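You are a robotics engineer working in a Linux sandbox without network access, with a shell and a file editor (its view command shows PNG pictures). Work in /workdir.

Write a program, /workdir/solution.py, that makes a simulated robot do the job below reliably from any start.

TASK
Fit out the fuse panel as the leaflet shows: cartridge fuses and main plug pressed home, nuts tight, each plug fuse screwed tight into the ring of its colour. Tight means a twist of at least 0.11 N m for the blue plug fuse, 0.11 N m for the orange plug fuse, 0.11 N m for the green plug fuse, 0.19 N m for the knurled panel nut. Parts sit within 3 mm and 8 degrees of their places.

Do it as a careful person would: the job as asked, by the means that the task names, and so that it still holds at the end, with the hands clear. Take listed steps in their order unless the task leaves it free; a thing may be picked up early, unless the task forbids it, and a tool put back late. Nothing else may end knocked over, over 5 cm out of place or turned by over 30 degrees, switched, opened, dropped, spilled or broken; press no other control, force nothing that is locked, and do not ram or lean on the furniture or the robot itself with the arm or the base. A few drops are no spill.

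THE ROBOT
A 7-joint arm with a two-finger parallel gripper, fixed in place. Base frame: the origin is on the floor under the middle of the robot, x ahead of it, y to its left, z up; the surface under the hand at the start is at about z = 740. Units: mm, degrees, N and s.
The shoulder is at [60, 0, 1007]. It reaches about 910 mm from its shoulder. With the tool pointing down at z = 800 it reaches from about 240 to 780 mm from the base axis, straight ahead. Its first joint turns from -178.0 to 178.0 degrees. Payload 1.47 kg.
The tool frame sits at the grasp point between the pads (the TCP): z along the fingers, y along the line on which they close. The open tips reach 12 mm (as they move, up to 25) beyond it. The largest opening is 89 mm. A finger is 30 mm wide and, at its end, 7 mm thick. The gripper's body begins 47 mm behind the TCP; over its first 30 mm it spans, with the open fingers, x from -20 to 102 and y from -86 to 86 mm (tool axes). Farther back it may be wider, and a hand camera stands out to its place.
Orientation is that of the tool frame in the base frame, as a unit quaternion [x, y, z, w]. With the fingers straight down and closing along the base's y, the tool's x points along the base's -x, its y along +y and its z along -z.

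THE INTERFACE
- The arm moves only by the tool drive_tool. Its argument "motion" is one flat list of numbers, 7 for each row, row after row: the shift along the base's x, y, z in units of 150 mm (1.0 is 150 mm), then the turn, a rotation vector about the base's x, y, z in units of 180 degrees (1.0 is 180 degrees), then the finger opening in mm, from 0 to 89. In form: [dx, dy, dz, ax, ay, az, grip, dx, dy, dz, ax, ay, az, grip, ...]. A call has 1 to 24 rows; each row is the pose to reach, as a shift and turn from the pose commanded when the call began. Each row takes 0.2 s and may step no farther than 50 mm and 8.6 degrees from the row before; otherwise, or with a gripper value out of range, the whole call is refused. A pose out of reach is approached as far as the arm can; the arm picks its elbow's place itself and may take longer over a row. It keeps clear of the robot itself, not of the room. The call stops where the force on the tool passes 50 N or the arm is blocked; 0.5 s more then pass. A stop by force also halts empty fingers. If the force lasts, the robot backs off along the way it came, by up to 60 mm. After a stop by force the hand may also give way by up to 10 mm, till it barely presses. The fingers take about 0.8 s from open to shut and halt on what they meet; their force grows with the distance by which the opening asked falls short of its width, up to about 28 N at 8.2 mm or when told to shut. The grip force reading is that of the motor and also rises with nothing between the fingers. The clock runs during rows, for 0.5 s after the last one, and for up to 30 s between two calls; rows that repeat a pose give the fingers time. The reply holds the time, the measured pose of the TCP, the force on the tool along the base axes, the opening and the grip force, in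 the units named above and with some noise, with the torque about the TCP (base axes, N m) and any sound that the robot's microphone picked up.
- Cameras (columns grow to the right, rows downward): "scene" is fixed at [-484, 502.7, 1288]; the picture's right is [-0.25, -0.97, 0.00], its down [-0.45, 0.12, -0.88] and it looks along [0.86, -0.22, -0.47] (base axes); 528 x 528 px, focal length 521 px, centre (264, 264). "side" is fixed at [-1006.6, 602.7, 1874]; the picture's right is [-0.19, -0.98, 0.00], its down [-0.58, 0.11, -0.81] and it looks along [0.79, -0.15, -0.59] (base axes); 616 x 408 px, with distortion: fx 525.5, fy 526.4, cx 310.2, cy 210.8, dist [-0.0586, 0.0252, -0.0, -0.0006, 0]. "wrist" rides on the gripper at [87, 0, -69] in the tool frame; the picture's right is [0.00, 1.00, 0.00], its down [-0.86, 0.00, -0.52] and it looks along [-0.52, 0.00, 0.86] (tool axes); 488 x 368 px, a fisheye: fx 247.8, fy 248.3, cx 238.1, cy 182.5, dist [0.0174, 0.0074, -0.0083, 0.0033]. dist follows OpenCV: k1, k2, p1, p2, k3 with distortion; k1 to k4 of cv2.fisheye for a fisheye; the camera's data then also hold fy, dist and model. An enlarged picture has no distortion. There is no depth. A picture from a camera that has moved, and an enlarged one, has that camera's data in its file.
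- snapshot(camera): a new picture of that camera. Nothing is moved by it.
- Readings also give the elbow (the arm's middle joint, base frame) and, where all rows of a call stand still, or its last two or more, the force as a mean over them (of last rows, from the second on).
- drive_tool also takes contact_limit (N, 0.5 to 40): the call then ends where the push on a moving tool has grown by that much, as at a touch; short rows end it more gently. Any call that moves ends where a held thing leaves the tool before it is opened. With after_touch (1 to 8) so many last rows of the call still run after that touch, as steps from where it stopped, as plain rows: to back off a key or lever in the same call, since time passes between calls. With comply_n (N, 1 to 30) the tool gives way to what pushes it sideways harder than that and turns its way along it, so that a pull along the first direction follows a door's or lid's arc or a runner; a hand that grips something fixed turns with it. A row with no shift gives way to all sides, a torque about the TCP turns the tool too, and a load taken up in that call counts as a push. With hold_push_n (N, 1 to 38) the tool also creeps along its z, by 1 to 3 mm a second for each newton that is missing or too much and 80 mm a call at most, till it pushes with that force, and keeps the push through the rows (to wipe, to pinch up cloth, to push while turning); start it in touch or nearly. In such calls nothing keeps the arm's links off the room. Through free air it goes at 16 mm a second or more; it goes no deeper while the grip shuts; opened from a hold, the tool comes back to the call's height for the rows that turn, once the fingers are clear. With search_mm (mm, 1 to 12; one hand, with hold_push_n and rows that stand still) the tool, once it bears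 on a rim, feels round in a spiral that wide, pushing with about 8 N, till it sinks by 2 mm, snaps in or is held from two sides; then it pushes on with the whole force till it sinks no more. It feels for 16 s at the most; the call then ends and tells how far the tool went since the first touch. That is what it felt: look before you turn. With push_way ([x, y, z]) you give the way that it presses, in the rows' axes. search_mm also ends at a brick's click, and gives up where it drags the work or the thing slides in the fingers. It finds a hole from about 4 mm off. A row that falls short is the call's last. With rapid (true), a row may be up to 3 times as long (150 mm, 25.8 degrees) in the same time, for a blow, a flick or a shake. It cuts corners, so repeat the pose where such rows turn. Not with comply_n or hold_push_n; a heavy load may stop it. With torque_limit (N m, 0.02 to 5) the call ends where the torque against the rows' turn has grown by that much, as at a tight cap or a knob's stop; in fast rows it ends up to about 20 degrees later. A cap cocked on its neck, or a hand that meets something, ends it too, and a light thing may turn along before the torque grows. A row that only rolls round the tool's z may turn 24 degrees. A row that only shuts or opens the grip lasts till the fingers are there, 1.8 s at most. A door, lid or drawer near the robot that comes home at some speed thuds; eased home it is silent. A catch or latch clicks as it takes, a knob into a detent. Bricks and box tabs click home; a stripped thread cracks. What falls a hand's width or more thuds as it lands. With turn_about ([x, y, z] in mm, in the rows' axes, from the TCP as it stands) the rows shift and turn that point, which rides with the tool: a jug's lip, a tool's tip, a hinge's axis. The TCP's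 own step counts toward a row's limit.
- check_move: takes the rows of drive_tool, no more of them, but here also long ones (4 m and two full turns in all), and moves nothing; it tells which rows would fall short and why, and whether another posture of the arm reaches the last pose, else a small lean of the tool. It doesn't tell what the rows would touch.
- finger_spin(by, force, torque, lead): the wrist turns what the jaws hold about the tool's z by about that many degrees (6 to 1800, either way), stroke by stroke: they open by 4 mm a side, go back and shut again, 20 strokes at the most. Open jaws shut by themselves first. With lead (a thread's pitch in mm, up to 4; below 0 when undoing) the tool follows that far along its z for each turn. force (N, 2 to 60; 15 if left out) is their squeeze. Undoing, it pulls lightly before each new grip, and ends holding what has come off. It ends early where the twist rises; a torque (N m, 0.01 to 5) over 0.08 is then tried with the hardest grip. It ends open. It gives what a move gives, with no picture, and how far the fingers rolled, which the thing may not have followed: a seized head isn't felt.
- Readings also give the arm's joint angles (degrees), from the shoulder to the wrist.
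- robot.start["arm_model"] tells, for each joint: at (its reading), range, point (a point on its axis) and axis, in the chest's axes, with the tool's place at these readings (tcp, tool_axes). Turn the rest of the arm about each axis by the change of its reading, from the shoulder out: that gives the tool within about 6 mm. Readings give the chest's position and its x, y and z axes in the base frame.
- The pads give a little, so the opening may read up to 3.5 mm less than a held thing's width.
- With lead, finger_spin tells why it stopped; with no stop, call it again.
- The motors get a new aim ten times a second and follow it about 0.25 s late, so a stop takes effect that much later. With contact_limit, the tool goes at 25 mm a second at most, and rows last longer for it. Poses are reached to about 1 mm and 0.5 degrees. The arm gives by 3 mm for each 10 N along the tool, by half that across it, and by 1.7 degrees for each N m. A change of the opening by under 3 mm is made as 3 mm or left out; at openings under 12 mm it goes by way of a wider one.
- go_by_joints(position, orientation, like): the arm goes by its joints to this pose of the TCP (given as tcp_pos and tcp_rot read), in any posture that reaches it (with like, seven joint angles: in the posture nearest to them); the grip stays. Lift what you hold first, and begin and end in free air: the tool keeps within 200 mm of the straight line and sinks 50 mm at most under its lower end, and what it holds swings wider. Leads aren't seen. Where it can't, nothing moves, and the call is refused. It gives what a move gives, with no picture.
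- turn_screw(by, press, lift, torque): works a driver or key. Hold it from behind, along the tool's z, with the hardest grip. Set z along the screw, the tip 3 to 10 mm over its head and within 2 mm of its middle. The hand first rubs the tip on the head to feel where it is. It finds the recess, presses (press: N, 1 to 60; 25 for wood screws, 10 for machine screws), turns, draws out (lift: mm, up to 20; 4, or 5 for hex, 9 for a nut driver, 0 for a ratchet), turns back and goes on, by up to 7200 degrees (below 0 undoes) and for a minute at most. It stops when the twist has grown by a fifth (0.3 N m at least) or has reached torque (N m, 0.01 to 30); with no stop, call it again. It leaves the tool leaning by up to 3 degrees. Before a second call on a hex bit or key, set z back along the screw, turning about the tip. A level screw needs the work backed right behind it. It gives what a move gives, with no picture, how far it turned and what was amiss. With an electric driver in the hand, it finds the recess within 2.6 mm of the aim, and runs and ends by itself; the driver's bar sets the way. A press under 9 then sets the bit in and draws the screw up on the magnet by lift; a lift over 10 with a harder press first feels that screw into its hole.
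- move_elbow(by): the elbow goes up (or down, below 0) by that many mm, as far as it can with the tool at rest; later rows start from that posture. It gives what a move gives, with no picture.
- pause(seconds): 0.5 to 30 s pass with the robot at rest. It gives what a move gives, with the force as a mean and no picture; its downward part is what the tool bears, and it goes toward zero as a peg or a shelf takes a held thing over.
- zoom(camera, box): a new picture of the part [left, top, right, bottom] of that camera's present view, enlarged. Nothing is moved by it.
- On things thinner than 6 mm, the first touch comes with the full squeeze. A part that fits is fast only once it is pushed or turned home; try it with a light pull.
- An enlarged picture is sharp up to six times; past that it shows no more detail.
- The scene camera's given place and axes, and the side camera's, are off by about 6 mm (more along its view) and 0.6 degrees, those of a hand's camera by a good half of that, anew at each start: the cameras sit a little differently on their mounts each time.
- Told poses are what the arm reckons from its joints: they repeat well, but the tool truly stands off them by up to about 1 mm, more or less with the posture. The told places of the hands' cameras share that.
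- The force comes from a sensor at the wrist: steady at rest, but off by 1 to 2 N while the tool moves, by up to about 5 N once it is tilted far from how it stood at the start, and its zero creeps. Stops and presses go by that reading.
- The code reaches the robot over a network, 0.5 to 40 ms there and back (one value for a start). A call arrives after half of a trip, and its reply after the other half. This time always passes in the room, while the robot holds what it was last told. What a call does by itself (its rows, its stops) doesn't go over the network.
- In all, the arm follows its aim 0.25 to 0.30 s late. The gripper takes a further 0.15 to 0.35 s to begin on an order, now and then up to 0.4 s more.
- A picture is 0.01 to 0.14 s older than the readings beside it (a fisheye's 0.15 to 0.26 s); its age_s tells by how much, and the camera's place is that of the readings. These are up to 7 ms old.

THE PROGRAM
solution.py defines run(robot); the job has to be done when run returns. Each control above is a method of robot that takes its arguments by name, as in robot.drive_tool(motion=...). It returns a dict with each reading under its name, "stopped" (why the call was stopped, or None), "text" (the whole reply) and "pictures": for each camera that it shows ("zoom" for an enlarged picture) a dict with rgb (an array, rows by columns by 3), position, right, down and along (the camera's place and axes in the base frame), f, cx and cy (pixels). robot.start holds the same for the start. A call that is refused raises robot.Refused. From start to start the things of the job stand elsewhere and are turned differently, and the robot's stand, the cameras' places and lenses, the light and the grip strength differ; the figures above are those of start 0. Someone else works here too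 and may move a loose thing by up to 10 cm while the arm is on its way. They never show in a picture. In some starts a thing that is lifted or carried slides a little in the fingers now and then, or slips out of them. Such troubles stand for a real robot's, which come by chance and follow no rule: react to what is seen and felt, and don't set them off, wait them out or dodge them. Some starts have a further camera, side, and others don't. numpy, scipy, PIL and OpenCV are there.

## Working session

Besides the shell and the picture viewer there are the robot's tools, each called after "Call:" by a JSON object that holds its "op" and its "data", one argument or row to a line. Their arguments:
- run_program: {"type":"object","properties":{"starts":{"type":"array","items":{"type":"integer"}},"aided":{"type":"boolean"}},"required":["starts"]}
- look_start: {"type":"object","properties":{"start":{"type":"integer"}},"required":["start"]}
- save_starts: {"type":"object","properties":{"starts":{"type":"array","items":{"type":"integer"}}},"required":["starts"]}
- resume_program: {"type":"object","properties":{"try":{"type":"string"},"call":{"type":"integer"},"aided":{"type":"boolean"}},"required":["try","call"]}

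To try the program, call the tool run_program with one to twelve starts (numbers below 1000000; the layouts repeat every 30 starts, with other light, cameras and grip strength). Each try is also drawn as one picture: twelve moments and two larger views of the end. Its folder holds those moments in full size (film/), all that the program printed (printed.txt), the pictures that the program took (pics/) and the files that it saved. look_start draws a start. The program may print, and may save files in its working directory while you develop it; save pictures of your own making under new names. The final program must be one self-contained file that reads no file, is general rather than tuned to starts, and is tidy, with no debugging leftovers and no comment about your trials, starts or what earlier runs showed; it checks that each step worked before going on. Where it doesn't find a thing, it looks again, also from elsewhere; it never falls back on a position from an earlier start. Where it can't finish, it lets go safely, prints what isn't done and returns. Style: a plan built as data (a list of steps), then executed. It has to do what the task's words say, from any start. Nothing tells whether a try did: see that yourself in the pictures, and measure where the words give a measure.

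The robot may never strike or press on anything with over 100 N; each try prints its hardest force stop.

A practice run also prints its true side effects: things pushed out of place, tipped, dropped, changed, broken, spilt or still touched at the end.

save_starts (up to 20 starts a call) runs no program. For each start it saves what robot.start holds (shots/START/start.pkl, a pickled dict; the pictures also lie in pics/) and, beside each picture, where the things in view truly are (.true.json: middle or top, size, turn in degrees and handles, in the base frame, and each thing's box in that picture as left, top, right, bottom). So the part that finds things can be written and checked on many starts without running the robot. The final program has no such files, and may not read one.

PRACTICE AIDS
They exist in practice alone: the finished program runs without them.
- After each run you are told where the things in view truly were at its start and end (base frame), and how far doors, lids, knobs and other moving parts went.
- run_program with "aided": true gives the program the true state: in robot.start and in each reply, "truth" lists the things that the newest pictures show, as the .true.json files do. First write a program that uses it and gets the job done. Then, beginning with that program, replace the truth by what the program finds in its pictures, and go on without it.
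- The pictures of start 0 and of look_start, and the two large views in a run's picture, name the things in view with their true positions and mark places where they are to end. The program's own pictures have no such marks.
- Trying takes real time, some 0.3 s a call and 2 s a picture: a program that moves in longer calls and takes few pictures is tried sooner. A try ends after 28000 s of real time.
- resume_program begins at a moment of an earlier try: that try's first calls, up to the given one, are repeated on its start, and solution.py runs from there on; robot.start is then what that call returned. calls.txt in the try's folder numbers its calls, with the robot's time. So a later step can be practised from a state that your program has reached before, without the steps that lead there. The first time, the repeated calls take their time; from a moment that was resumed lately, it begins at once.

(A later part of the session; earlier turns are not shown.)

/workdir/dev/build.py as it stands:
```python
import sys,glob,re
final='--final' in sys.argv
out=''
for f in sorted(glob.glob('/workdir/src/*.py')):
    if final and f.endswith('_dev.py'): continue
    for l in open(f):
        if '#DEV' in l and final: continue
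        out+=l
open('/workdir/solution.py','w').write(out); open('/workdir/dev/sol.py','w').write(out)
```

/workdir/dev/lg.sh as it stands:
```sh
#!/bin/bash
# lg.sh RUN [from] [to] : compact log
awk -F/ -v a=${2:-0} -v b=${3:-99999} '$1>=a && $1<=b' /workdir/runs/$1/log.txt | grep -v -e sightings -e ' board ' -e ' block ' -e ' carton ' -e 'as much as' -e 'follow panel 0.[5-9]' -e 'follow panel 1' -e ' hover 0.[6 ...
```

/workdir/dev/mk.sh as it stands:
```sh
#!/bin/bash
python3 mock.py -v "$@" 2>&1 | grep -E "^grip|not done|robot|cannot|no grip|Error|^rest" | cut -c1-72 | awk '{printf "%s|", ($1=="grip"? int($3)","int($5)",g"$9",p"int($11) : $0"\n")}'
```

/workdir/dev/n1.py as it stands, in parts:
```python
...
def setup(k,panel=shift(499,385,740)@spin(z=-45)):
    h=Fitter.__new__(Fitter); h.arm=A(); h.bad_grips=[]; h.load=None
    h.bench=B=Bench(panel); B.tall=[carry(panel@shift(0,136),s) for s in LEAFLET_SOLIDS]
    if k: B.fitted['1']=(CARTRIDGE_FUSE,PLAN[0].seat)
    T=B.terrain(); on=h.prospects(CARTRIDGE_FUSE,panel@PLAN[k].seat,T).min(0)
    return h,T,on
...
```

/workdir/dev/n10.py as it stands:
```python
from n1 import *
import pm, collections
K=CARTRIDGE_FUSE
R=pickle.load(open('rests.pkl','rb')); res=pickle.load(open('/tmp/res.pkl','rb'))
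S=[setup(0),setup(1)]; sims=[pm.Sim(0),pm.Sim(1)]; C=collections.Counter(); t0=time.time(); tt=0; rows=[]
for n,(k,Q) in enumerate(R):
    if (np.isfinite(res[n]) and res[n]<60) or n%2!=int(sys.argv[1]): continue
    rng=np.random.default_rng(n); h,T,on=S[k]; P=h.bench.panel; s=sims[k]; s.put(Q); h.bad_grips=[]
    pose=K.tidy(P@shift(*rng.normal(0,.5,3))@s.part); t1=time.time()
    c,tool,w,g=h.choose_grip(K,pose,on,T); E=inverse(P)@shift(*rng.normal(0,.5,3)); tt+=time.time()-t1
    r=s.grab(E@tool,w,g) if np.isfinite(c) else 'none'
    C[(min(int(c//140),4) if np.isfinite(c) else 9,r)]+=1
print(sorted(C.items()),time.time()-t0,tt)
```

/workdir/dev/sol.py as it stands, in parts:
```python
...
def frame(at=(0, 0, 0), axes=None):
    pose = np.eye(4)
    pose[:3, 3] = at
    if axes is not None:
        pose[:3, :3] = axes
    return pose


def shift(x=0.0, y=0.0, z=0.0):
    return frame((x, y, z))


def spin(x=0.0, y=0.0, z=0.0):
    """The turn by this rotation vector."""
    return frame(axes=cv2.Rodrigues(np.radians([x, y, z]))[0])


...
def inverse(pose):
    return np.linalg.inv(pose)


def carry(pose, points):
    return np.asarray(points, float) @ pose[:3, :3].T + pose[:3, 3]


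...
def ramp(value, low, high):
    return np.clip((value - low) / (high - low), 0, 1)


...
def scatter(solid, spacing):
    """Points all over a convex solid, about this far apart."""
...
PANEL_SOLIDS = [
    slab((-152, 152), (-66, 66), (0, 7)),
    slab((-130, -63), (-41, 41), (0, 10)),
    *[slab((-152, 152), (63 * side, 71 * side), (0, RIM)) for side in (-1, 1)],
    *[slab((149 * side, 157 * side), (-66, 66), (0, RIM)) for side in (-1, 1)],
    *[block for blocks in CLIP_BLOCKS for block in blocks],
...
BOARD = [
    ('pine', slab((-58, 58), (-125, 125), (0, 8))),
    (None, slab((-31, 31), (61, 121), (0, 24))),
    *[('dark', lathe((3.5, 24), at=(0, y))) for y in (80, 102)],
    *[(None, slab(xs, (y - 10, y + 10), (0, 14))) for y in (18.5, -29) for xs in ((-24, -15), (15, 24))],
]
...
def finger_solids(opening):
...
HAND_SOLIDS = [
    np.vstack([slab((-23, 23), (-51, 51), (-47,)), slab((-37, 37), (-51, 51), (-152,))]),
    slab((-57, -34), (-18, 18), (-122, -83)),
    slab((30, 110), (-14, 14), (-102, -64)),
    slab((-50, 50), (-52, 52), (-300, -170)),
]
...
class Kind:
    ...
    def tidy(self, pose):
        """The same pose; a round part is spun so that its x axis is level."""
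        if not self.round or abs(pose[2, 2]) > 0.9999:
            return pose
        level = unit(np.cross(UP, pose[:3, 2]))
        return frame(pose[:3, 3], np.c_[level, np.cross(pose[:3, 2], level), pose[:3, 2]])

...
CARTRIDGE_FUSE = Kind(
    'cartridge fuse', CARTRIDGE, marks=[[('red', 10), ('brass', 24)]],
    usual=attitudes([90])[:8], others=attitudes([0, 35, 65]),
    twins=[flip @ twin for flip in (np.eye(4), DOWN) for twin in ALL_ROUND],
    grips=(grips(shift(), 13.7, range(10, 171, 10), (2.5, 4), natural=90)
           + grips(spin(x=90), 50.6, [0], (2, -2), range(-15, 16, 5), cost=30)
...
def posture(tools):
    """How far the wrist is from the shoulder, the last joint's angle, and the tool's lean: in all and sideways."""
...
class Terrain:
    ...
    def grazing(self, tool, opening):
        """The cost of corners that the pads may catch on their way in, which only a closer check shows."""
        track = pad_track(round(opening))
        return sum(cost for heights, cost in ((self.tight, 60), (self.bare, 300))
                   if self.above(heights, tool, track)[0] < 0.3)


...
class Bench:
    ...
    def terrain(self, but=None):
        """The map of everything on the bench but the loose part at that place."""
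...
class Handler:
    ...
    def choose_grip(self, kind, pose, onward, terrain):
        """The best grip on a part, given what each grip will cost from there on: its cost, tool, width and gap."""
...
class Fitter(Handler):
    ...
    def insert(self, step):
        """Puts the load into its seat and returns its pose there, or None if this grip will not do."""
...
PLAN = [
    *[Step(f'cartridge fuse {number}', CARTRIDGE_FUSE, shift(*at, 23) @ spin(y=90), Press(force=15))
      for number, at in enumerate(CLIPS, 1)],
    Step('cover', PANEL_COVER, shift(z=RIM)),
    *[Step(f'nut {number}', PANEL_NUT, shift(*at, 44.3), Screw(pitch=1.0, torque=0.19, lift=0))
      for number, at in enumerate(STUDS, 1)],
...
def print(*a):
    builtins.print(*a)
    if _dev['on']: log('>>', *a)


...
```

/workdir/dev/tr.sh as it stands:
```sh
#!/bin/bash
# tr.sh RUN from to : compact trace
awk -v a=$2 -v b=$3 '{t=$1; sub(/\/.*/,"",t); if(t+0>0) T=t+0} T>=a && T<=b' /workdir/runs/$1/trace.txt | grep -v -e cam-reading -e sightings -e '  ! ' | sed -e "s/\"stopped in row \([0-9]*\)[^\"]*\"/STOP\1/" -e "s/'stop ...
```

```bash
cd /workdir; bash dev/lg.sh 030_start32 246 10000 150 | grep -v "inspect\|hover\|follow\|cover\|combed\|=====\|unwind" | awk '/examine/{e=$0;next} {if(e)print e; e=""; print}' | head -70; grep -B1 -A0 "met something" runs/030_start32/trace.txt | grep STOP -i | sed 's/Mz.*//' | cut -c1-130
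```

```text
248 examine cartridge fuse 0.92 at [-90.7 -40.2 18.2] tilt 80.5
248 grip cost 817.24 onward 160.00 width 13.70 gap 5 pitch 70.00 posture [440.02 -37.16 32.96 28.44]
248 draw out 36 [5.22 -6.07 0.] [0.16 -0.42 -0.89] [-0.65 0.64 -0.42] [9.96 21.5 30.57]
257 touched [0.68 0.71 0.75]
260 drawn [3.38 -0.23 -1.56] [1. 5.2 3.8]
261 >> cartridge fuse 2: the cartridge fuse cannot be gripped where it lies
297 examine cartridge fuse 0.85 at [-91.1 -40.7 18.6] tilt 99.8
297 grip cost 443.93 onward 170.00 width 13.70 gap 16 pitch 50.00 posture [592.81 137.95 30.22 18.02]
311 >> cartridge fuse 2: the fingers met something
353 examine cartridge fuse 0.86 at [-90.7 -40.3 18.5] tilt 80.1
353 grip cost 610.49 onward 170.00 width 13.70 gap 5 pitch 50.00 posture [589.95 137.74 30.13 18.07]
353 draw out 0 [5.62 -5.69 0.] [0.3 -0.3 -0.91] [0.64 -0.64 0.42] [-9.96 0. 30.56]
366 touched [-0.62 -0.41 1.68]
368 drawn [-4.09 0.16 -1.04] [0.1 4.8 3.5]
369 >> cartridge fuse 2: the cartridge fuse cannot be gripped where it lies
412 examine cartridge fuse 0.92 at [-90.3 -40.8 18.5] tilt 99.8
412 grip cost 351.27 onward 160.00 width 13.70 gap 16 pitch 70.00 posture [448.94 -42.07 33.29 30.14]
422 >> cartridge fuse 2: the fingers met something
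460 examine cartridge fuse 0.90 at [-89.6 -40.7 18.9] tilt 80.1
460 grip cost 363.89 onward 170.00 width 13.70 gap 6 pitch 50.00 posture [589.53 136.34 30.09 18.62]
473 >> cartridge fuse 2: the fingers met something
515 examine cartridge fuse 0.92 at [-90.4 -40.8 18.8] tilt 100.0
515 grip cost 399.36 onward 160.00 width 13.70 gap 16 pitch 70.00 posture [448.75 -42.15 33.43 30.24]
524 >> cartridge fuse 2: the fingers met something
563 examine cartridge fuse 0.91 at [-90.5 -41.2 18.2] tilt 99.8
563 grip cost 452.38 onward 160.00 width 13.70 gap 16 pitch 70.00 posture [448.83 -42.07 33.25 30.12]
572 >> cartridge fuse 2: the fingers met something
609 examine cartridge fuse 0.88 at [-89.8 -41. 18.6] tilt 99.9
609 grip cost 462.03 onward 170.00 width 13.70 gap 5 pitch 50.00 posture [589.51 136.28 30.13 18.66]
622 >> cartridge fuse 2: the fingers met something
664 examine cartridge fuse 0.92 at [-90.5 -41. 18.6] tilt 80.1
664 grip cost 500.68 onward 160.00 width 13.70 gap 16 pitch 70.00 posture [448.85 -42.1 33.34 30.18]
673 >> cartridge fuse 2: the fingers met something
712 examine cartridge fuse 0.92 at [-90.6 -41.3 18.6] tilt 99.9
712 grip cost 542.68 onward 170.00 width 13.70 gap 16 pitch 50.00 posture [589.65 136.43 30.1 18.59]
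729 rest 90 23.24
738 in hand cartridge fuse 0.93 0.92 [2.54 -1. -0.57 1.92 -1.56 -2.32] held [0.01 -1.45 33.79] at [-390.4 -28.7 37.5] tilt 90.1
738 in hand cartridge fuse 0.94 0.92 [2.63 -1. -0.36 1.93 -2.37 -2.35] held [-0.13 -1.45 33.96] at [-390.5 -28.7 37.3] tilt 90.8
738 rest 90 11.69
744 set down at [-390.7 -29.4 9.] tilt 90.2
764 examine cartridge fuse 0.98 at [-389.9 -29.1 7.4] tilt 90.0
764 grip cost -3.11 onward -4.73 width 13.70 gap 16 pitch 90.00 posture [581.12 2.71 0.02 0.]
781 in hand cartridge fuse 0.97 0.97 [0. 0.27 0.03 0. -0.1 -0.54] held [-0.26 0.27 23.42] at [-96. -26.5 56.3] tilt 90.2
786 felt [0. 0.] height 6.36 side [0.97 0.21] [-0.43 0.51] [0. 0.5 0.3]
799 ! ['heard: snap']
802 pressed 15 height -0.76 snaps 1
811 sits 0.61 0.10 0.13
    310.8 5 {'contact_limit': 4} p [407.  439.1 792.7] lag [ 0.27 -1.51 -2.97] F [-0.4, -1.4, 0.7] 
    422.3 5 {'contact_limit': 4} p [416.4 430.8 798.3] lag [-1.91  2.22 -5.71] F [0.8, 1.0, 0.4] 
    473.1 5 {'contact_limit': 4} p [405.2 438.8 794.4] lag [ 0.53 -2.02 -5.27] F [-0.2, -0.1, 0.1] 
    524.5 5 {'contact_limit': 4} p [415.7 431.2 798.1] lag [-1.5   1.87 -4.95] F [0.9, 0.8, 0.2] 
    571.9 5 {'contact_limit': 4} p [416.3 431.4 798.3] lag [-1.75  2.96 -5.32] F [0.9, 1.2, 1.3] 
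    622.3 5 {'contact_limit': 4} p [405.5 439.6 794.4] lag [ 0.66 -2.83 -5.62] F [-0.7, 0.0, 0.4] 
    673.0 6 {'contact_limit': 4} p [415.8 430.7 798.2] lag [-1.08  2.97 -5.27] F [0.4, 0.4, 0.6] 
```

```bash
cd /workdir; grep -n "follow panel" runs/030_start32/log.txt | sed -n '8,12p' | cut -c1-120; bash dev/tr.sh 030_start32 412 423 200; cat > dev/n9.py <<'EOF'
from n1 import *
from scipy.spatial import ConvexHull
h,T,on=setup(1,shift(498.43,385.72,740.33)@spin(z=-45.01)); P=h.bench.panel; K=CARTRIDGE_FUSE
h.arm.stance=np.r_[0,0,0,0,0,13.]
for yaw in (131,133,135,137):
  Q=shift(-90.3,-40.8,18.5)@spin(z=yaw)@spin(y=80.2)
  c,tool,w,g=h.choose_grip(K,K.tidy(P@Q),on,T); print(yaw,c,tool[:3,3],g,np.array(posture(tool)))
  if abs(posture(tool)[1]+42)<2.5:
    t=inverse(P)@frame((416.4,430.8,798.3),tool[:3,:3]); print(t)
    for i,s in enumerate(finger_solids(w+g)+HAND_SOLIDS[:1]):
      pts=carry(t,scatter(s,1.5)); best=[]
      for j,so in enumerate(PANEL_SOLIDS+[carry(Q,K.points),carry(PLAN[0].seat,K.points)]):
        if j<len(PANEL_SOLIDS): so=np.vstack([so,so*(1,1,0)])
        eq=ConvexHull(so,qhull_options='QJ').equations; d=(pts@eq[:,:3].T+eq[:,3]).max(1); best.append((round(float(d.min()),1),j,pts[d.argmin()].round()))
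      print(i,sorted(best,key=lambda e:e[0])[:2])
EOF
cd dev; python3 n9.py; grep -n " 42[0-4]\.[0-9] s" ../runs/030_start32/calls.txt
```

```text
55:347/483 follow panel 0.81 [ 0.38 -0.38 -0.43  0.01 -0.16  0.16]
66:390/563 follow panel 0.80 [-0.57  0.48 -0.25 -0.19 -0.24 -0.02]
71:406/590 follow panel 0.80 [ 0.27 -0.38 -0.62 -0.03 -0.18  0.04]
80:438/651 follow panel 0.79 [-0.31 -0.09  0.24 -0.26 -0.15 -0.02]
85:454/679 follow panel 0.83 [-0.29  0.66 -0.58 -0.04  0.03  0.2 ]
 412.3 15 p [411.3 431.8 854.7] lag [0.25 -0.55 -0.09] F [0.3 -0.1 0.1] Mz 0.0 w 69.9 q [79 27 -32 104 18 54 -21] 
412/602 examine cartridge fuse 0.92 at [-90.3 -40.8 18.5] tilt 99.8
412/603 grip cost 351.27 onward 160.00 width 13.70 gap 16 pitch 70.00 posture [448.94 -42.07 33.29 30.14]
 415.1 1 p [411.3 431.8 854.7] lag [0.25 -0.55 -0.09] F [0.2 -0.1 0.1] Mz 0.0 w 30.0 q [79 27 -32 104 18 54 -21] 
 416.1 0 elbow p [411.1 432.1 854.8] lag [0.45 -0.85 -0.19] F [0.6 0.2 -0.1] Mz 0.01 w 30.0 q [69 25 -20 105 11 52 -16] ['out of reach approached as far as the arm can: row 1']
 418.7 10 p [426.1 411.9 833.7] lag [0.19 -1.21 -0.64] F [0.8 0.5 -0.2] Mz 0.08 w 30.0 q [41 23 -3 114 48 47 -86] 
419/612 hover 0.94 [-0.03 -0.12 0.]
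 420.8 3 {c: 5} p [417.8 426.4 805.2] lag [0.33 -0.95 -0.35] F [1.0 0.4 -0.3] Mz 0.1 w 30.0 q [42 27 -1 113 51 44 -88] 
 422.3 5 {c: 4} p [416.4 430.8 798.3] lag [-1.91 2.22 -5.71] F [0.8 1.0 0.4] Mz 0.1 w 29.7 q [42 28 0 113 52 43 -89] [STOP5]
422/617 >> cartridge fuse 2: the fingers met something
422/617 ===== cartridge fuse 2 4
131 762.2757179389789 [406.87 437.   789.25] 8 [597.22 141.58  30.2   16.52]
133 606.0504745463843 [406.2  434.07 788.73] 5 [592.   139.36  30.2   17.44]
135 443.27789897148705 [405.74 437.04 789.25] 16 [591.84 137.54  30.2   18.18]
137 351.88645341665057 [411.8  438.01 786.99] 16 [450.95 -42.82  33.26  30.34]
[[ -0.58   0.63  -0.53 -89.88]
 [  0.66   0.74   0.16 -26.14]
 [  0.49  -0.26  -0.84  57.97]
 [  0.     0.     0.     1.  ]]
0 [(9.0, 13, array([-105.,  -45.,   34.])), (10.4, 35, array([-103.,  -43.,   34.]))]
1 [(0.3, 11, array([-80., -16.,  26.])), (9.5, 10, array([-81., -16.,  25.]))]
2 [(9.8, 2, array([-107.,  -54.,   44.])), (15.1, 13, array([-99., -44.,  41.]))]
3 [(3.5, 19, array([-66., -14.,  39.])), (3.5, 28, array([-66., -14.,  39.]))]
4 [(34.8, 2, array([-85., -50.,  69.])), (39.7, 19, array([-81., -51.,  75.]))]
5 [(19.5, 29, array([-54., -13.,  56.])), (20.1, 19, array([-54., -13.,  56.]))]
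6 [(36.5, 29, array([-20., -11.,  73.])), (36.5, 30, array([-20., -11.,  73.]))]
256:256 420.8 s drive_tool
257:257 422.3 s drive_tool
258:258 423.2 s drive_tool
```

```bash
cd /workdir; cat > /tmp/e7.py <<'EOF'
import sys; sys.path.insert(0,'/workdir/dev'); from ed import sub
sub('e',"""        self.tight, self.wide, self.close, self.easy = (""","""        self.tight, self.fair, self.wide, self.close, self.easy = (""",
"((firm, 3), (firm, 15), (crowded, 3), (crowded, 9))","((firm, 3), (firm, 5), (firm, 15), (crowded, 3), (crowded, 9))",
"((self.tight, 60), (self.bare, 300))","((self.fair, 30), (self.tight, 60), (self.bare, 250))")
sub('g',"cost += 50 * ramp(np.sum(tools","cost += 70 * ramp(np.sum(tools")
EOF
python3 /tmp/e7.py; python3 dev/build.py; cd dev; python3 n9.py 2>&1 | head -4; (python3 n10.py 0 > /tmp/o0.txt &); python3 n10.py 1; sleep 8; cat /tmp/o0.txt; bash mk.sh 0 | cut -c1-600
```

```text
131 742.2757179389789 [406.87 437.   789.25] 8 [597.22 141.58  30.2   16.52]
133 636.0504745463843 [406.2  434.07 788.73] 5 [592.   139.36  30.2   17.44]
135 473.27789897148705 [405.74 437.04 789.25] 16 [591.84 137.54  30.2   18.18]
137 381.88645341665057 [411.8  438.01 786.99] 16 [450.95 -42.82  33.26  30.34]
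[((0, 'ok'), 36), ((0, 'stuck'), 1), ((0, 'width'), 1), ((1, 'ok'), 32), ((2, 'met'), 1), ((2, 'ok'), 8), ((3, 'ok'), 5), ((3, 'width'), 1), ((4, 'met'), 1), ((4, 'ok'), 3), ((9, 'none'), 25)] 69.4186704158783 58.06923007965088
[((0, 'lost'), 1), ((0, 'ok'), 47), ((0, 'stuck'), 4), ((0, 'width'), 1), ((1, 'ok'), 32), ((2, 'ok'), 4), ((3, 'ok'), 4), ((4, 'ok'), 5), ((9, 'none'), 25)] 75.89941453933716 63.023646116256714
19,-4,g16,p90|5,-4,g16,p90|1,0,g16,p0|-13,-13,g16,p0|-11,-13,g16,p0|16,-7,g16,p20|-1,-12,g16,p0|7,-7,g16,p10|-12,-12,g16,p0|1,0,g16,p0|start 0 robot 878 calls 459 pics 92 cpu 30
|
```

```bash
cd /workdir; grep -h "grip cost" runs/028_start3[013]/log.txt | awk '{printf "%d,%d,g%s,p%d| ", $4,$6,$10,$12} NR%10==0{print ""}'; echo; cat > dev/n11.py <<'EOF'
from n1 import *
h,T,on=setup(0); B=h.bench; P=B.panel; K=CARTRIDGE_FUSE
for yaw in (0,7,20):
  board=P@shift(-250,-75)@spin(z=yaw); B.things['board']=(BOARD,board); T=B.terrain()
  for y in (18.5,-29):
    pose=K.tidy(board@shift(0.5,y,21)@spin(y=90)); c,tool,w,g=h.choose_grip(K,pose,on,T); print(yaw,y,'%.0f'%c,g,(inverse(board)@tool)[:3,3],T.grazing(tool,w+g))
EOF
cd dev; python3 n11.py
```

```text
12,-4,g16,p90| -2,-4,g16,p90| 2,0,g16,p0| -11,-13,g16,p0| -10,-13,g16,p0| 16,-7,g16,p20| -12,-13,g16,p0| 5,-8,g16,p10| -12,-12,g16,p0| 3,0,g16,p0| 
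12,-4,g16,p90| -1,-4,g16,p90| 2,0,g16,p0| 53,0,g16,p20| -12,-13,g16,p0| 7,-10,g16,p10| 16,-8,g16,p20| 5,-12,g16,p0| 90,5,g16,p50| -12,-13,g16,p0| 
58,6,g16,p20| 11,-5,g16,p90| -3,-5,g16,p90| 12,0,g16,p0| 12,-12,g16,p0| -9,-12,g16,p0| 1,-13,g16,p0| 0,-13,g16,p0| -12,-13,g16,p0| -13,-13,g16,p0| 
2,0,g16,p0| 
0 18.5 -3 16 [ 0.5  18.5  43.42] 0
0 -29 -3 16 [  0.5  -29.    43.42] 0
7 18.5 -3 16 [ 0.5  18.5  43.42] 0
7 -29 -3 16 [  0.5  -29.    43.42] 0
20 18.5 -2 16 [ 0.5  18.5  43.42] 0
20 -29 -2 16 [  0.5  -29.    43.42] 0
```

```bash
cd /workdir; echo '{}' > dev/drops.json; python3 dev/build.py
```

```text
(no output)
```

Call:
{"op": "run_program", "data": {
  "starts": [36,37,38,39,60,61,62,63,64,65]
}}

```text
start 36: the program ran to its end; ended at 1133 s after 690 calls; force stops 0; side effects: none; picture: runs/031_start36/film.png
truly, at the start (base frame, mm): panel cover middle [419.0, 154.0, 751.0], turned 129.0 degrees; cartridge fuse middle [284.0, 383.0, 761.0], turned -45.0 degrees; cartridge fuse middle [317.0, 416.0, 761.0], turned -45.0 degrees; knurled panel nut middle [229.0, 453.0, 747.0], turned 155.0 degrees; knurled panel nut middle [436.0, 553.0, 747.0], turned 28.0 degrees; blue plug fuse middle [632.0, -97.0, 758.0], turned -2.0 degrees; orange plug fuse middle [763.0, -5.0, 758.0], turned -81.0 degrees; green plug fuse middle [705.0, 163.0, 758.0], turned 40.0 degrees; blue plug fuse middle [529.0, -47.0, 758.0], turned 145.0 degrees; main plug middle [464.0, 508.0, 758.0], turned 71.0 degrees; drilled fuse block middle [658.0, 49.0, 751.0], turned -45.0 degrees
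truly, at the end (base frame, mm): panel cover middle [532.0, 278.0, 785.0], turned -45.0 degrees; cartridge fuse middle [445.0, 329.0, 763.0], turned 135.0 degrees; cartridge fuse middle [482.0, 365.0, 763.0], turned -45.0 degrees; knurled panel nut middle [629.0, 182.0, 784.0], turned -50.0 degrees; knurled panel nut middle [435.0, 375.0, 784.0], turned 52.0 degrees; blue plug fuse middle [580.0, 276.0, 775.0], turned -132.0 degrees; orange plug fuse middle [618.0, 238.0, 775.0], turned 128.0 degrees; green plug fuse middle [534.0, 231.0, 775.0], turned 31.0 degrees; blue plug fuse middle [573.0, 192.0, 775.0], turned 133.0 degrees; main plug middle [501.0, 311.0, 785.0], turned 135.0 degrees; fuse panel middle [532.0, 279.0, 763.0], turned -45.0 degrees; fuse parts board middle [305.0, 404.0, 752.0], turned -45.0 degrees; drilled fuse block middle [658.0, 49.0, 751.0], turned -45.0 degrees; fuse panel leaflet middle [721.0, 437.0, 873.0], turned -33.0 degrees
truly, parts that move: green mailer right inner wall turns from 90 (shut) to 0 (open) degrees: -0 at the start, -0 to -0 on the way, -0 at the end; green mailer right wall top turns from 90 (shut) to 0 (open) degrees: -0 at the start, -0 to -0 on the way, -0 at the end; green mailer right outer wall turns from 90 (shut) to 0 (open) degrees: -0 at the start, -0 to -0 on the way, -0 at the end; green mailer right front ear turns from 90 (shut) to 0 (open) degrees: -0 at the start, -0 to -0 on the way, -0 at the end; green mailer right lid wing turns from 90 (shut) to 0 (open) degrees: 0 at the start, 0 to 0 on the way, 0 at the end; green mailer right back ear turns from 90 (shut) to 0 (open) degrees: 0 at the start, 0 to 0 on the way, 0 at the end
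done: cartridge fuse 1
done: cartridge fuse 2
done: cover
done: nut 1
done: nut 2
done: plug fuse 1
done: plug fuse 2
done: plug fuse 3
done: plug fuse 4
done: main plug

start 37: the program ran to its end; ended at 434 s after 339 calls; force stops 0; side effects: none; picture: runs/031_start37/film.png
truly, at the start (base frame, mm): panel cover middle [498.0, 222.0, 751.0], turned -42.0 degrees; cartridge fuse middle [354.0, 453.0, 761.0], turned -45.0 degrees; cartridge fuse middle [388.0, 487.0, 761.0], turned -45.0 degrees; knurled panel nut middle [506.0, 552.0, 747.0], turned -5.0 degrees; knurled panel nut middle [447.0, 453.0, 751.0], turned -167.0 degrees; blue plug fuse middle [713.0, -10.0, 758.0], turned -146.0 degrees; orange plug fuse middle [823.0, 243.0, 758.0], turned -20.0 degrees; green plug fuse middle [786.0, 33.0, 755.0], turned 33.0 degrees; blue plug fuse middle [613.0, 26.0, 758.0], turned -131.0 degrees; main plug middle [291.0, 349.0, 762.0], turned -61.0 degrees
truly, at the end (base frame, mm): panel cover middle [605.0, 351.0, 785.0], turned -45.0 degrees; cartridge fuse middle [518.0, 400.0, 763.0], turned 135.0 degrees; cartridge fuse middle [554.0, 437.0, 763.0], turned -45.0 degrees; knurled panel nut middle [506.0, 552.0, 747.0], turned -5.0 degrees; knurled panel nut middle [261.0, 534.0, 752.0], turned -166.0 degrees; blue plug fuse middle [713.0, -10.0, 758.0], turned -146.0 degrees; orange plug fuse middle [823.0, 243.0, 758.0], turned -20.0 degrees; green plug fuse middle [786.0, 33.0, 755.0], turned 33.0 degrees; blue plug fuse middle [613.0, 26.0, 758.0], turned -131.0 degrees; main plug middle [291.0, 349.0, 762.0], turned -61.0 degrees; fuse panel middle [605.0, 350.0, 763.0], turned -45.0 degrees; drilled fuse block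 middle [728.0, 120.0, 751.0], turned -45.0 degrees; fuse panel leaflet middle [749.0, 533.0, 873.0], turned -51.0 degrees; fuse parts board middle [376.0, 475.0, 752.0], turned -45.0 degrees
truly, parts that move: green mailer right inner wall turns from 90 (shut) to 0 (open) degrees: -0 at the start, -0 to -0 on the way, -0 at the end; green mailer right wall top turns from 90 (shut) to 0 (open) degrees: -0 at the start, -0 to -0 on the way, -0 at the end; green mailer right outer wall turns from 90 (shut) to 0 (open) degrees: -0 at the start, -0 to -0 on the way, -0 at the end; green mailer right front ear turns from 90 (shut) to 0 (open) degrees: -0 at the start, -0 to -0 on the way, -0 at the end; green mailer right back ear turns from 90 (shut) to 0 (open) degrees: 0 at the start, 0 to 0 on the way, 0 at the end
done: cartridge fuse 1
done: cartridge fuse 2
done: cover
nut 1: the nut did not go in
nut 1: the arm did not get there (out of reach)
nut 1: the hand is caught
nut 1: the hand is caught
nut 1: the hand is caught
nut 1: the hand is caught
nut 1: the hand is caught
nut 1: the hand is caught
nut 1: the hand is caught
nut 1: the hand is caught
nut 1: the hand is caught
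nut 1: the hand is caught
while clearing the hand: the hand is caught
not done: nut 1, nut 2, plug fuse 1, plug fuse 2, plug fuse 3, plug fuse 4, main plug

start 38: the program ran to its end; ended at 1008 s after 629 calls; force stops 0; side effects: none; picture: runs/031_start38/film.png
truly, at the start (base frame, mm): panel cover middle [374.0, 258.0, 751.0], turned -42.0 degrees; cartridge fuse middle [238.0, 518.0, 761.0], turned -38.0 degrees; cartridge fuse middle [268.0, 556.0, 761.0], turned -38.0 degrees; knurled panel nut middle [170.0, 389.0, 747.0], turned -148.0 degrees; knurled panel nut middle [283.0, 661.0, 755.0], turned 71.0 degrees; blue plug fuse middle [599.0, 21.0, 758.0], turned -104.0 degrees; orange plug fuse middle [752.0, 129.0, 758.0], turned 51.0 degrees; green plug fuse middle [692.0, 65.0, 758.0], turned -172.0 degrees; blue plug fuse middle [725.0, 204.0, 758.0], turned -79.0 degrees; main plug middle [113.0, 421.0, 762.0], turned 120.0 degrees; drilled fuse block middle [622.0, 156.0, 751.0], turned -45.0 degrees; fuse panel middle [499.0, 385.0, 763.0], turned -45.0 degrees
truly, at the end (base frame, mm): panel cover middle [498.0, 385.0, 785.0], turned -45.0 degrees; cartridge fuse middle [411.0, 436.0, 763.0], turned 135.0 degrees; cartridge fuse middle [448.0, 472.0, 763.0], turned -45.0 degrees; knurled panel nut middle [402.0, 482.0, 784.0], turned 32.0 degrees; knurled panel nut middle [595.0, 288.0, 784.0], turned -102.0 degrees; blue plug fuse middle [539.0, 299.0, 775.0], turned 110.0 degrees; orange plug fuse middle [584.0, 344.0, 775.0], turned -116.0 degrees; green plug fuse middle [500.0, 338.0, 775.0], turned 16.0 degrees; blue plug fuse middle [546.0, 383.0, 775.0], turned -72.0 degrees; main plug middle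 [467.0, 417.0, 785.0], turned 135.0 degrees; fuse panel middle [498.0, 385.0, 763.0], turned -45.0 degrees; fuse parts board middle [256.0, 541.0, 752.0], turned -38.0 degrees; drilled fuse block middle [622.0, 156.0, 751.0], turned -45.0 degrees; fuse panel leaflet middle [690.0, 532.0, 873.0], turned -60.0 degrees
truly, parts that move: green mailer right inner wall turns from 90 (shut) to 0 (open) degrees: -0 at the start, -0 to -0 on the way, -0 at the end; green mailer right wall top turns from 90 (shut) to 0 (open) degrees: -0 at the start, -0 to -0 on the way, -0 at the end; green mailer right outer wall turns from 90 (shut) to 0 (open) degrees: -0 at the start, -0 to -0 on the way, -0 at the end; green mailer right front ear turns from 90 (shut) to 0 (open) degrees: -0 at the start, -0 to -0 on the way, -0 at the end; green mailer right back ear turns from 90 (shut) to 0 (open) degrees: 0 at the start, 0 to 0 on the way, 0 at the end; green mailer right lid wing turns from 90 (shut) to 0 (open) degrees: 0 at the start, 0 to 0 on the way, 0 at the end
done: cartridge fuse 1
done: cartridge fuse 2
done: cover
done: nut 1
done: nut 2
done: plug fuse 1
done: plug fuse 2
done: plug fuse 3
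done: plug fuse 4
done: main plug

start 39: the program ran to its end; ended at 1264 s after 794 calls; force stops 0; side effects: none; picture: runs/031_start39/film.png
truly, at the start (base frame, mm): panel cover middle [257.0, 317.0, 751.0], turned -44.0 degrees; cartridge fuse middle [142.0, 524.0, 761.0], turned -45.0 degrees; cartridge fuse middle [176.0, 558.0, 761.0], turned -45.0 degrees; knurled panel nut middle [61.0, 450.0, 747.0], turned 54.0 degrees; knurled panel nut middle [98.0, 594.0, 747.0], turned 84.0 degrees; blue plug fuse middle [625.0, 166.0, 758.0], turned -130.0 degrees; orange plug fuse middle [659.0, 381.0, 758.0], turned -132.0 degrees; green plug fuse middle [501.0, 53.0, 758.0], turned 133.0 degrees; blue plug fuse middle [401.0, 142.0, 758.0], turned 40.0 degrees; main plug middle [190.0, 715.0, 758.0], turned -93.0 degrees; fuse parts board middle [163.0, 544.0, 752.0], turned -45.0 degrees; fuse panel middle [392.0, 421.0, 763.0], turned -45.0 degrees; green mailer right inner wall middle [-67.0, 715.0, 741.0], turned to -0.0 degrees (shut 90.0, open 0.0)
truly, at the end (base frame, mm): panel cover middle [385.0, 420.0, 785.0], turned -44.0 degrees; cartridge fuse middle [334.0, 506.0, 763.0], turned -44.0 degrees; cartridge fuse middle [298.0, 469.0, 763.0], turned 136.0 degrees; knurled panel nut middle [288.0, 515.0, 784.0], turned 90.0 degrees; knurled panel nut middle [484.0, 324.0, 784.0], turned 91.0 degrees; blue plug fuse middle [433.0, 418.0, 775.0], turned 99.0 degrees; orange plug fuse middle [473.0, 380.0, 775.0], turned -116.0 degrees; green plug fuse middle [389.0, 372.0, 775.0], turned -8.0 degrees; blue plug fuse middle [428.0, 334.0, 775.0], turned 43.0 degrees; main plug middle [354.0, 451.0, 785.0], turned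 -44.0 degrees; fuse panel middle [386.0, 420.0, 763.0], turned -44.0 degrees; fuse parts board middle [163.0, 544.0, 752.0], turned -45.0 degrees; drilled fuse block middle [516.0, 191.0, 751.0], turned -45.0 degrees; fuse panel leaflet middle [475.0, 667.0, 873.0], turned -38.0 degrees
truly, parts that move: green mailer right inner wall turns from 90 (shut) to 0 (open) degrees: -0 at the start, -0 to -0 on the way, -0 at the end; green mailer right wall top turns from 90 (shut) to 0 (open) degrees: -0 at the start, -0 to -0 on the way, -0 at the end; green mailer right outer wall turns from 90 (shut) to 0 (open) degrees: -0 at the start, -0 to -0 on the way, -0 at the end; green mailer right front ear turns from 90 (shut) to 0 (open) degrees: -0 at the start, -0 to -0 on the way, -0 at the end; green mailer right back ear turns from 90 (shut) to 0 (open) degrees: 0 at the start, 0 to 0 on the way, 0 at the end; green mailer right lid wing turns from 90 (shut) to 0 (open) degrees: 0 at the start, 0 to 0 on the way, 0 at the end
done: cartridge fuse 1
done: cartridge fuse 2
done: cover
nut 1: the nut did not come up well
nut 1: the arm did not get there (stopped in row 4: the held thing left the tool; the commanded pose is now the measured one)
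done: nut 1
done: nut 2
done: plug fuse 1
done: plug fuse 2
done: plug fuse 3
done: plug fuse 4
done: main plug

start 60: the program ran to its end; ended at 975 s after 605 calls; force stops 0; side effects: none; picture: runs/031_start60/film.png
truly, at the start (base frame, mm): panel cover middle [344.0, 288.0, 751.0], turned -46.0 degrees; cartridge fuse middle [204.0, 498.0, 761.0], turned -45.0 degrees; cartridge fuse middle [237.0, 532.0, 761.0], turned -45.0 degrees; knurled panel nut middle [243.0, 460.0, 755.0], turned -2.0 degrees; knurled panel nut middle [165.0, 462.0, 755.0], turned -64.0 degrees; blue plug fuse middle [483.0, 122.0, 758.0], turned -39.0 degrees; orange plug fuse middle [562.0, 28.0, 758.0], turned -65.0 degrees; green plug fuse middle [742.0, 245.0, 758.0], turned 136.0 degrees; blue plug fuse middle [640.0, 68.0, 758.0], turned 43.0 degrees; main plug middle [97.0, 549.0, 762.0], turned 165.0 degrees; fuse parts board middle [224.0, 519.0, 752.0], turned -45.0 degrees; green mailer right inner wall middle [3.0, 715.0, 741.0], turned to -0.0 degrees (shut 90.0, open 0.0); projector bulb carton middle [170.0, 792.0, 749.0], turned -41.0 degrees; green mailer right wall top middle [-21.0, 740.0, 741.0], turned to -0.0 degrees (shut 90.0, open 0.0)
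truly, at the end (base frame, mm): panel cover middle [462.0, 420.0, 785.0], turned -46.0 degrees; cartridge fuse middle [412.0, 508.0, 763.0], turned -45.0 degrees; cartridge fuse middle [376.0, 471.0, 763.0], turned 135.0 degrees; knurled panel nut middle [366.0, 517.0, 784.0], turned -179.0 degrees; knurled panel nut middle [559.0, 323.0, 784.0], turned 20.0 degrees; blue plug fuse middle [503.0, 334.0, 775.0], turned -48.0 degrees; orange plug fuse middle [549.0, 379.0, 775.0], turned 163.0 degrees; green plug fuse middle [465.0, 373.0, 775.0], turned 124.0 degrees; blue plug fuse middle [510.0, 418.0, 775.0], turned -101.0 degrees; main plug middle [431.0, 452.0, 785.0], turned 135.0 degrees; fuse panel middle [463.0, 420.0, 763.0], turned -45.0 degrees; fuse parts board middle [224.0, 519.0, 752.0], turned -45.0 degrees; drilled fuse block middle [587.0, 191.0, 751.0], turned -45.0 degrees; fuse panel leaflet middle [549.0, 642.0, 873.0], turned -34.0 degrees
truly, parts that move: green mailer right inner wall turns from 90 (shut) to 0 (open) degrees: -0 at the start, -0 to -0 on the way, -0 at the end; green mailer right wall top turns from 90 (shut) to 0 (open) degrees: -0 at the start, -0 to -0 on the way, -0 at the end; green mailer right outer wall turns from 90 (shut) to 0 (open) degrees: -0 at the start, -0 to -0 on the way, -0 at the end; green mailer right front ear turns from 90 (shut) to 0 (open) degrees: -0 at the start, -0 to -0 on the way, -0 at the end
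done: cartridge fuse 1
done: cartridge fuse 2
done: cover
done: nut 1
done: nut 2
done: plug fuse 1
done: plug fuse 2
done: plug fuse 3
done: plug fuse 4
done: main plug

start 61: the program ran to its end; ended at 984 s after 606 calls; force stops 0; side effects: none; picture: runs/031_start61/film.png
truly, at the start (base frame, mm): panel cover middle [493.0, 34.0, 751.0], turned -87.0 degrees; cartridge fuse middle [562.0, 278.0, 761.0], turned -93.0 degrees; cartridge fuse middle [610.0, 275.0, 761.0], turned -93.0 degrees; knurled panel nut middle [836.0, 224.0, 747.0], turned 72.0 degrees; knurled panel nut middle [558.0, 399.0, 747.0], turned -55.0 degrees; blue plug fuse middle [577.0, -332.0, 758.0], turned 58.0 degrees; orange plug fuse middle [661.0, -344.0, 758.0], turned 3.0 degrees; green plug fuse middle [738.0, -200.0, 758.0], turned 107.0 degrees; blue plug fuse middle [480.0, -262.0, 758.0], turned -34.0 degrees; main plug middle [765.0, 329.0, 762.0], turned 35.0 degrees; fuse panel middle [675.0, 20.0, 763.0], turned -90.0 degrees; fuse parts board middle [591.0, 276.0, 752.0], turned -93.0 degrees; drilled fuse block middle [600.0, -230.0, 751.0], turned -90.0 degrees
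truly, at the end (base frame, mm): panel cover middle [675.0, 21.0, 785.0], turned -90.0 degrees; cartridge fuse middle [701.0, 118.0, 763.0], turned -90.0 degrees; cartridge fuse middle [649.0, 118.0, 763.0], turned 90.0 degrees; knurled panel nut middle [675.0, 157.0, 784.0], turned 138.0 degrees; knurled panel nut middle [674.0, -117.0, 784.0], turned -62.0 degrees; blue plug fuse middle [706.0, -15.0, 775.0], turned -71.0 degrees; orange plug fuse middle [706.0, -70.0, 775.0], turned -142.0 degrees; green plug fuse middle [642.0, -15.0, 775.0], turned 108.0 degrees; blue plug fuse middle [642.0, -69.0, 775.0], turned -11.0 degrees; main plug middle [675.0, 65.0, 785.0], turned 90.0 degrees; fuse panel middle [674.0, 20.0, 763.0], turned -90.0 degrees; fuse parts board middle [591.0, 276.0, 752.0], turned -93.0 degrees; drilled fuse block middle [600.0, -230.0, 751.0], turned -90.0 degrees
truly, parts that move: green mailer right inner wall turns from 90 (shut) to 0 (open) degrees: -0 at the start, -0 to -0 on the way, -0 at the end; green mailer right wall top turns from 90 (shut) to 0 (open) degrees: -0 at the start, -0 to -0 on the way, -0 at the end; green mailer right outer wall turns from 90 (shut) to 0 (open) degrees: -0 at the start, -0 to -0 on the way, -0 at the end; green mailer right front ear turns from 90 (shut) to 0 (open) degrees: -0 at the start, -0 to -0 on the way, -0 at the end
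done: cartridge fuse 1
done: cartridge fuse 2
done: cover
done: nut 1
done: nut 2
done: plug fuse 1
done: plug fuse 2
done: plug fuse 3
done: plug fuse 4
done: main plug

start 62: the program ran to its end; ended at 992 s after 637 calls; force stops 0; side effects: none; picture: runs/031_start62/film.png
truly, at the start (base frame, mm): panel cover middle [378.0, 267.0, 751.0], turned -38.0 degrees; cartridge fuse middle [248.0, 489.0, 761.0], turned -45.0 degrees; cartridge fuse middle [282.0, 523.0, 761.0], turned -45.0 degrees; knurled panel nut middle [189.0, 362.0, 747.0], turned 38.0 degrees; knurled panel nut middle [169.0, 566.0, 747.0], turned -173.0 degrees; blue plug fuse middle [701.0, 87.0, 758.0], turned -140.0 degrees; orange plug fuse middle [751.0, 128.0, 758.0], turned -14.0 degrees; green plug fuse middle [567.0, 78.0, 758.0], turned -114.0 degrees; blue plug fuse middle [712.0, 227.0, 758.0], turned -20.0 degrees; main plug middle [485.0, 610.0, 762.0], turned -119.0 degrees; fuse parts board middle [269.0, 509.0, 752.0], turned -45.0 degrees; green mailer right inner wall middle [39.0, 680.0, 741.0], turned to -0.0 degrees (shut 90.0, open 0.0); projector bulb carton middle [205.0, 757.0, 749.0], turned -41.0 degrees; fuse panel middle [499.0, 385.0, 763.0], turned -45.0 degrees; green mailer right wall top middle [14.0, 704.0, 741.0], turned to -0.0 degrees (shut 90.0, open 0.0)
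truly, at the end (base frame, mm): panel cover middle [498.0, 386.0, 785.0], turned -45.0 degrees; cartridge fuse middle [411.0, 436.0, 763.0], turned 135.0 degrees; cartridge fuse middle [448.0, 473.0, 763.0], turned -45.0 degrees; knurled panel nut middle [402.0, 482.0, 784.0], turned 162.0 degrees; knurled panel nut middle [595.0, 288.0, 784.0], turned -77.0 degrees; blue plug fuse middle [539.0, 299.0, 775.0], turned 76.0 degrees; orange plug fuse middle [584.0, 344.0, 775.0], turned 158.0 degrees; green plug fuse middle [500.0, 338.0, 775.0], turned -116.0 degrees; blue plug fuse middle [546.0, 383.0, 775.0], turned -91.0 degrees; main plug middle [467.0, 417.0, 785.0], turned -45.0 degrees; fuse panel middle [498.0, 385.0, 763.0], turned -45.0 degrees; fuse parts board middle [269.0, 510.0, 752.0], turned -45.0 degrees; drilled fuse block middle [622.0, 156.0, 751.0], turned -45.0 degrees; fuse panel leaflet middle [741.0, 478.0, 873.0], turned -57.0 degrees
truly, parts that move: green mailer right inner wall turns from 90 (shut) to 0 (open) degrees: -0 at the start, -0 to -0 on the way, -0 at the end; green mailer right wall top turns from 90 (shut) to 0 (open) degrees: -0 at the start, -0 to -0 on the way, -0 at the end; green mailer right outer wall turns from 90 (shut) to 0 (open) degrees: -0 at the start, -0 to -0 on the way, -0 at the end; green mailer right front ear turns from 90 (shut) to 0 (open) degrees: -0 at the start, -0 to -0 on the way, -0 at the end; green mailer right back ear turns from 90 (shut) to 0 (open) degrees: 0 at the start, 0 to 0 on the way, 0 at the end
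done: cartridge fuse 1
done: cartridge fuse 2
done: cover
done: nut 1
done: nut 2
done: plug fuse 1
done: plug fuse 2
done: plug fuse 3
done: plug fuse 4
done: main plug

start 63: the program ran to its end; ended at 1112 s after 713 calls; force stops 0; side effects: none; picture: runs/031_start63/film.png
truly, at the start (base frame, mm): panel cover middle [379.0, 184.0, 751.0], turned -45.0 degrees; cartridge fuse middle [242.0, 435.0, 761.0], turned -45.0 degrees; cartridge fuse middle [276.0, 469.0, 761.0], turned -45.0 degrees; knurled panel nut middle [339.0, 618.0, 747.0], turned 3.0 degrees; knurled panel nut middle [193.0, 285.0, 747.0], turned -112.0 degrees; blue plug fuse middle [663.0, -14.0, 758.0], turned 12.0 degrees; orange plug fuse middle [748.0, 137.0, 758.0], turned 97.0 degrees; green plug fuse middle [594.0, -37.0, 758.0], turned 38.0 degrees; blue plug fuse middle [700.0, 181.0, 758.0], turned -36.0 degrees; main plug middle [240.0, 543.0, 762.0], turned 164.0 degrees; drilled fuse block middle [622.0, 85.0, 751.0], turned -45.0 degrees; fuse panel middle [499.0, 315.0, 763.0], turned -45.0 degrees
truly, at the end (base frame, mm): panel cover middle [498.0, 315.0, 785.0], turned -45.0 degrees; cartridge fuse middle [411.0, 365.0, 763.0], turned 135.0 degrees; cartridge fuse middle [448.0, 402.0, 763.0], turned -45.0 degrees; knurled panel nut middle [595.0, 217.0, 784.0], turned 19.0 degrees; knurled panel nut middle [402.0, 411.0, 784.0], turned -97.0 degrees; blue plug fuse middle [546.0, 312.0, 775.0], turned -138.0 degrees; orange plug fuse middle [584.0, 273.0, 775.0], turned 101.0 degrees; green plug fuse middle [500.0, 267.0, 775.0], turned -106.0 degrees; blue plug fuse middle [539.0, 228.0, 775.0], turned 159.0 degrees; main plug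 middle [467.0, 346.0, 785.0], turned 135.0 degrees; fuse panel middle [498.0, 314.0, 763.0], turned -45.0 degrees; fuse parts board middle [264.0, 458.0, 752.0], turned -45.0 degrees; drilled fuse block middle [622.0, 85.0, 751.0], turned -45.0 degrees; fuse panel leaflet middle [670.0, 483.0, 873.0], turned -46.0 degrees
truly, parts that move: green mailer right inner wall turns from 90 (shut) to 0 (open) degrees: -0 at the start, -0 to -0 on the way, -0 at the end; green mailer right wall top turns from 90 (shut) to 0 (open) degrees: -0 at the start, -0 to -0 on the way, -0 at the end; green mailer right outer wall turns from 90 (shut) to 0 (open) degrees: -0 at the start, -0 to -0 on the way, -0 at the end; green mailer right front ear turns from 90 (shut) to 0 (open) degrees: -0 at the start, -0 to -0 on the way, -0 at the end; green mailer right back ear turns from 90 (shut) to 0 (open) degrees: 0 at the start, 0 to 0 on the way, 0 at the end
done: cartridge fuse 1
done: cartridge fuse 2
cover: the arm did not get there (stopped in row 8: the held thing left the tool; the commanded pose is now the measured one)
done: cover
nut 1: the arm did not get there (stopped in row 7: the held thing left the tool; the commanded pose is now the measured one)
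done: nut 1
nut 2: the arm did not get there (stopped in row 5: the held thing left the tool; the commanded pose is now the measured one)
done: nut 2
done: plug fuse 1
done: plug fuse 2
done: plug fuse 3
done: plug fuse 4
done: main plug

start 64: the program ran to its end; ended at 963 s after 610 calls; force stops 0; side effects: none; picture: runs/031_start64/film.png
truly, at the start (base frame, mm): panel cover middle [368.0, 256.0, 751.0], turned -45.0 degrees; cartridge fuse middle [242.0, 467.0, 761.0], turned -41.0 degrees; cartridge fuse middle [273.0, 503.0, 761.0], turned -41.0 degrees; knurled panel nut middle [70.0, 532.0, 747.0], turned -42.0 degrees; knurled panel nut middle [198.0, 621.0, 747.0], turned -99.0 degrees; blue plug fuse middle [499.0, 90.0, 758.0], turned -87.0 degrees; orange plug fuse middle [727.0, 106.0, 758.0], turned 19.0 degrees; green plug fuse middle [562.0, 43.0, 758.0], turned -175.0 degrees; blue plug fuse middle [752.0, 213.0, 758.0], turned 71.0 degrees; main plug middle [332.0, 671.0, 762.0], turned -139.0 degrees; fuse panel middle [499.0, 385.0, 763.0], turned -45.0 degrees; drilled fuse block middle [622.0, 156.0, 751.0], turned -45.0 degrees; fuse parts board middle [261.0, 489.0, 752.0], turned -41.0 degrees
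truly, at the end (base frame, mm): panel cover middle [498.0, 386.0, 785.0], turned -45.0 degrees; cartridge fuse middle [412.0, 435.0, 763.0], turned 135.0 degrees; cartridge fuse middle [448.0, 473.0, 763.0], turned -45.0 degrees; knurled panel nut middle [402.0, 482.0, 784.0], turned -12.0 degrees; knurled panel nut middle [595.0, 288.0, 784.0], turned -91.0 degrees; blue plug fuse middle [539.0, 299.0, 775.0], turned -82.0 degrees; orange plug fuse middle [584.0, 344.0, 775.0], turned -129.0 degrees; green plug fuse middle [500.0, 338.0, 775.0], turned 36.0 degrees; blue plug fuse middle [546.0, 383.0, 775.0], turned 60.0 degrees; main plug middle [467.0, 417.0, 785.0], turned 135.0 degrees; fuse panel middle [498.0, 385.0, 763.0], turned -45.0 degrees; fuse parts board middle [261.0, 489.0, 752.0], turned -41.0 degrees; drilled fuse block middle [622.0, 156.0, 751.0], turned -45.0 degrees; fuse panel leaflet middle [641.0, 563.0, 873.0], turned -59.0 degrees
truly, parts that move: green mailer right inner wall turns from 90 (shut) to 0 (open) degrees: -0 at the start, -0 to -0 on the way, -0 at the end; green mailer right wall top turns from 90 (shut) to 0 (open) degrees: -0 at the start, -0 to -0 on the way, -0 at the end; green mailer right outer wall turns from 90 (shut) to 0 (open) degrees: -0 at the start, -0 to -0 on the way, -0 at the end; green mailer right front ear turns from 90 (shut) to 0 (open) degrees: -0 at the start, -0 to -0 on the way, -0 at the end
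done: cartridge fuse 1
done: cartridge fuse 2
done: cover
done: nut 1
done: nut 2
done: plug fuse 1
done: plug fuse 2
done: plug fuse 3
done: plug fuse 4
done: main plug

start 65: the program ran to its end; ended at 1061 s after 676 calls; force stops 0; side effects: none; picture: runs/031_start65/film.png
truly, at the start (base frame, mm): panel cover middle [342.0, 372.0, 751.0], turned -40.0 degrees; cartridge fuse middle [234.0, 614.0, 761.0], turned -42.0 degrees; cartridge fuse middle [266.0, 650.0, 761.0], turned -42.0 degrees; knurled panel nut middle [141.0, 679.0, 747.0], turned -81.0 degrees; knurled panel nut middle [60.0, 688.0, 747.0], turned -129.0 degrees; blue plug fuse middle [666.0, 365.0, 758.0], turned -21.0 degrees; orange plug fuse middle [562.0, 83.0, 758.0], turned -42.0 degrees; green plug fuse middle [725.0, 326.0, 758.0], turned 178.0 degrees; blue plug fuse middle [526.0, 151.0, 758.0], turned -50.0 degrees; main plug middle [207.0, 526.0, 770.0], turned -56.0 degrees; drilled fuse block middle [587.0, 262.0, 751.0], turned -45.0 degrees
truly, at the end (base frame, mm): panel cover middle [464.0, 492.0, 785.0], turned -45.0 degrees; cartridge fuse middle [376.0, 542.0, 763.0], turned 135.0 degrees; cartridge fuse middle [413.0, 578.0, 763.0], turned -45.0 degrees; knurled panel nut middle [560.0, 394.0, 784.0], turned 70.0 degrees; knurled panel nut middle [366.0, 588.0, 784.0], turned 10.0 degrees; blue plug fuse middle [511.0, 489.0, 775.0], turned -137.0 degrees; orange plug fuse middle [550.0, 450.0, 775.0], turned 172.0 degrees; green plug fuse middle [466.0, 444.0, 775.0], turned 135.0 degrees; blue plug fuse middle [505.0, 405.0, 775.0], turned -53.0 degrees; main plug middle [432.0, 523.0, 785.0], turned 135.0 degrees; fuse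 panel middle [463.0, 491.0, 763.0], turned -45.0 degrees; fuse parts board middle [253.0, 637.0, 752.0], turned -43.0 degrees; drilled fuse block middle [587.0, 262.0, 751.0], turned -45.0 degrees; fuse panel leaflet middle [686.0, 596.0, 873.0], turned -39.0 degrees
truly, parts that move: green mailer right inner wall turns from 90 (shut) to 0 (open) degrees: -0 at the start, -0 to -0 on the way, -0 at the end; green mailer right wall top turns from 90 (shut) to 0 (open) degrees: -0 at the start, -0 to -0 on the way, -0 at the end; green mailer right outer wall turns from 90 (shut) to 0 (open) degrees: -0 at the start, -0 to -0 on the way, -0 at the end; green mailer right front ear turns from 90 (shut) to 0 (open) degrees: -0 at the start, -0 to -0 on the way, -0 at the end; green mailer right back ear turns from 90 (shut) to 0 (open) degrees: 0 at the start, 0 to 0 on the way, 0 at the end
done: cartridge fuse 1
done: cartridge fuse 2
done: cover
done: nut 1
done: nut 2
plug fuse 1: the fingers did not close on the part
done: plug fuse 1
done: plug fuse 2
done: plug fuse 3
done: plug fuse 4
done: main plug
```

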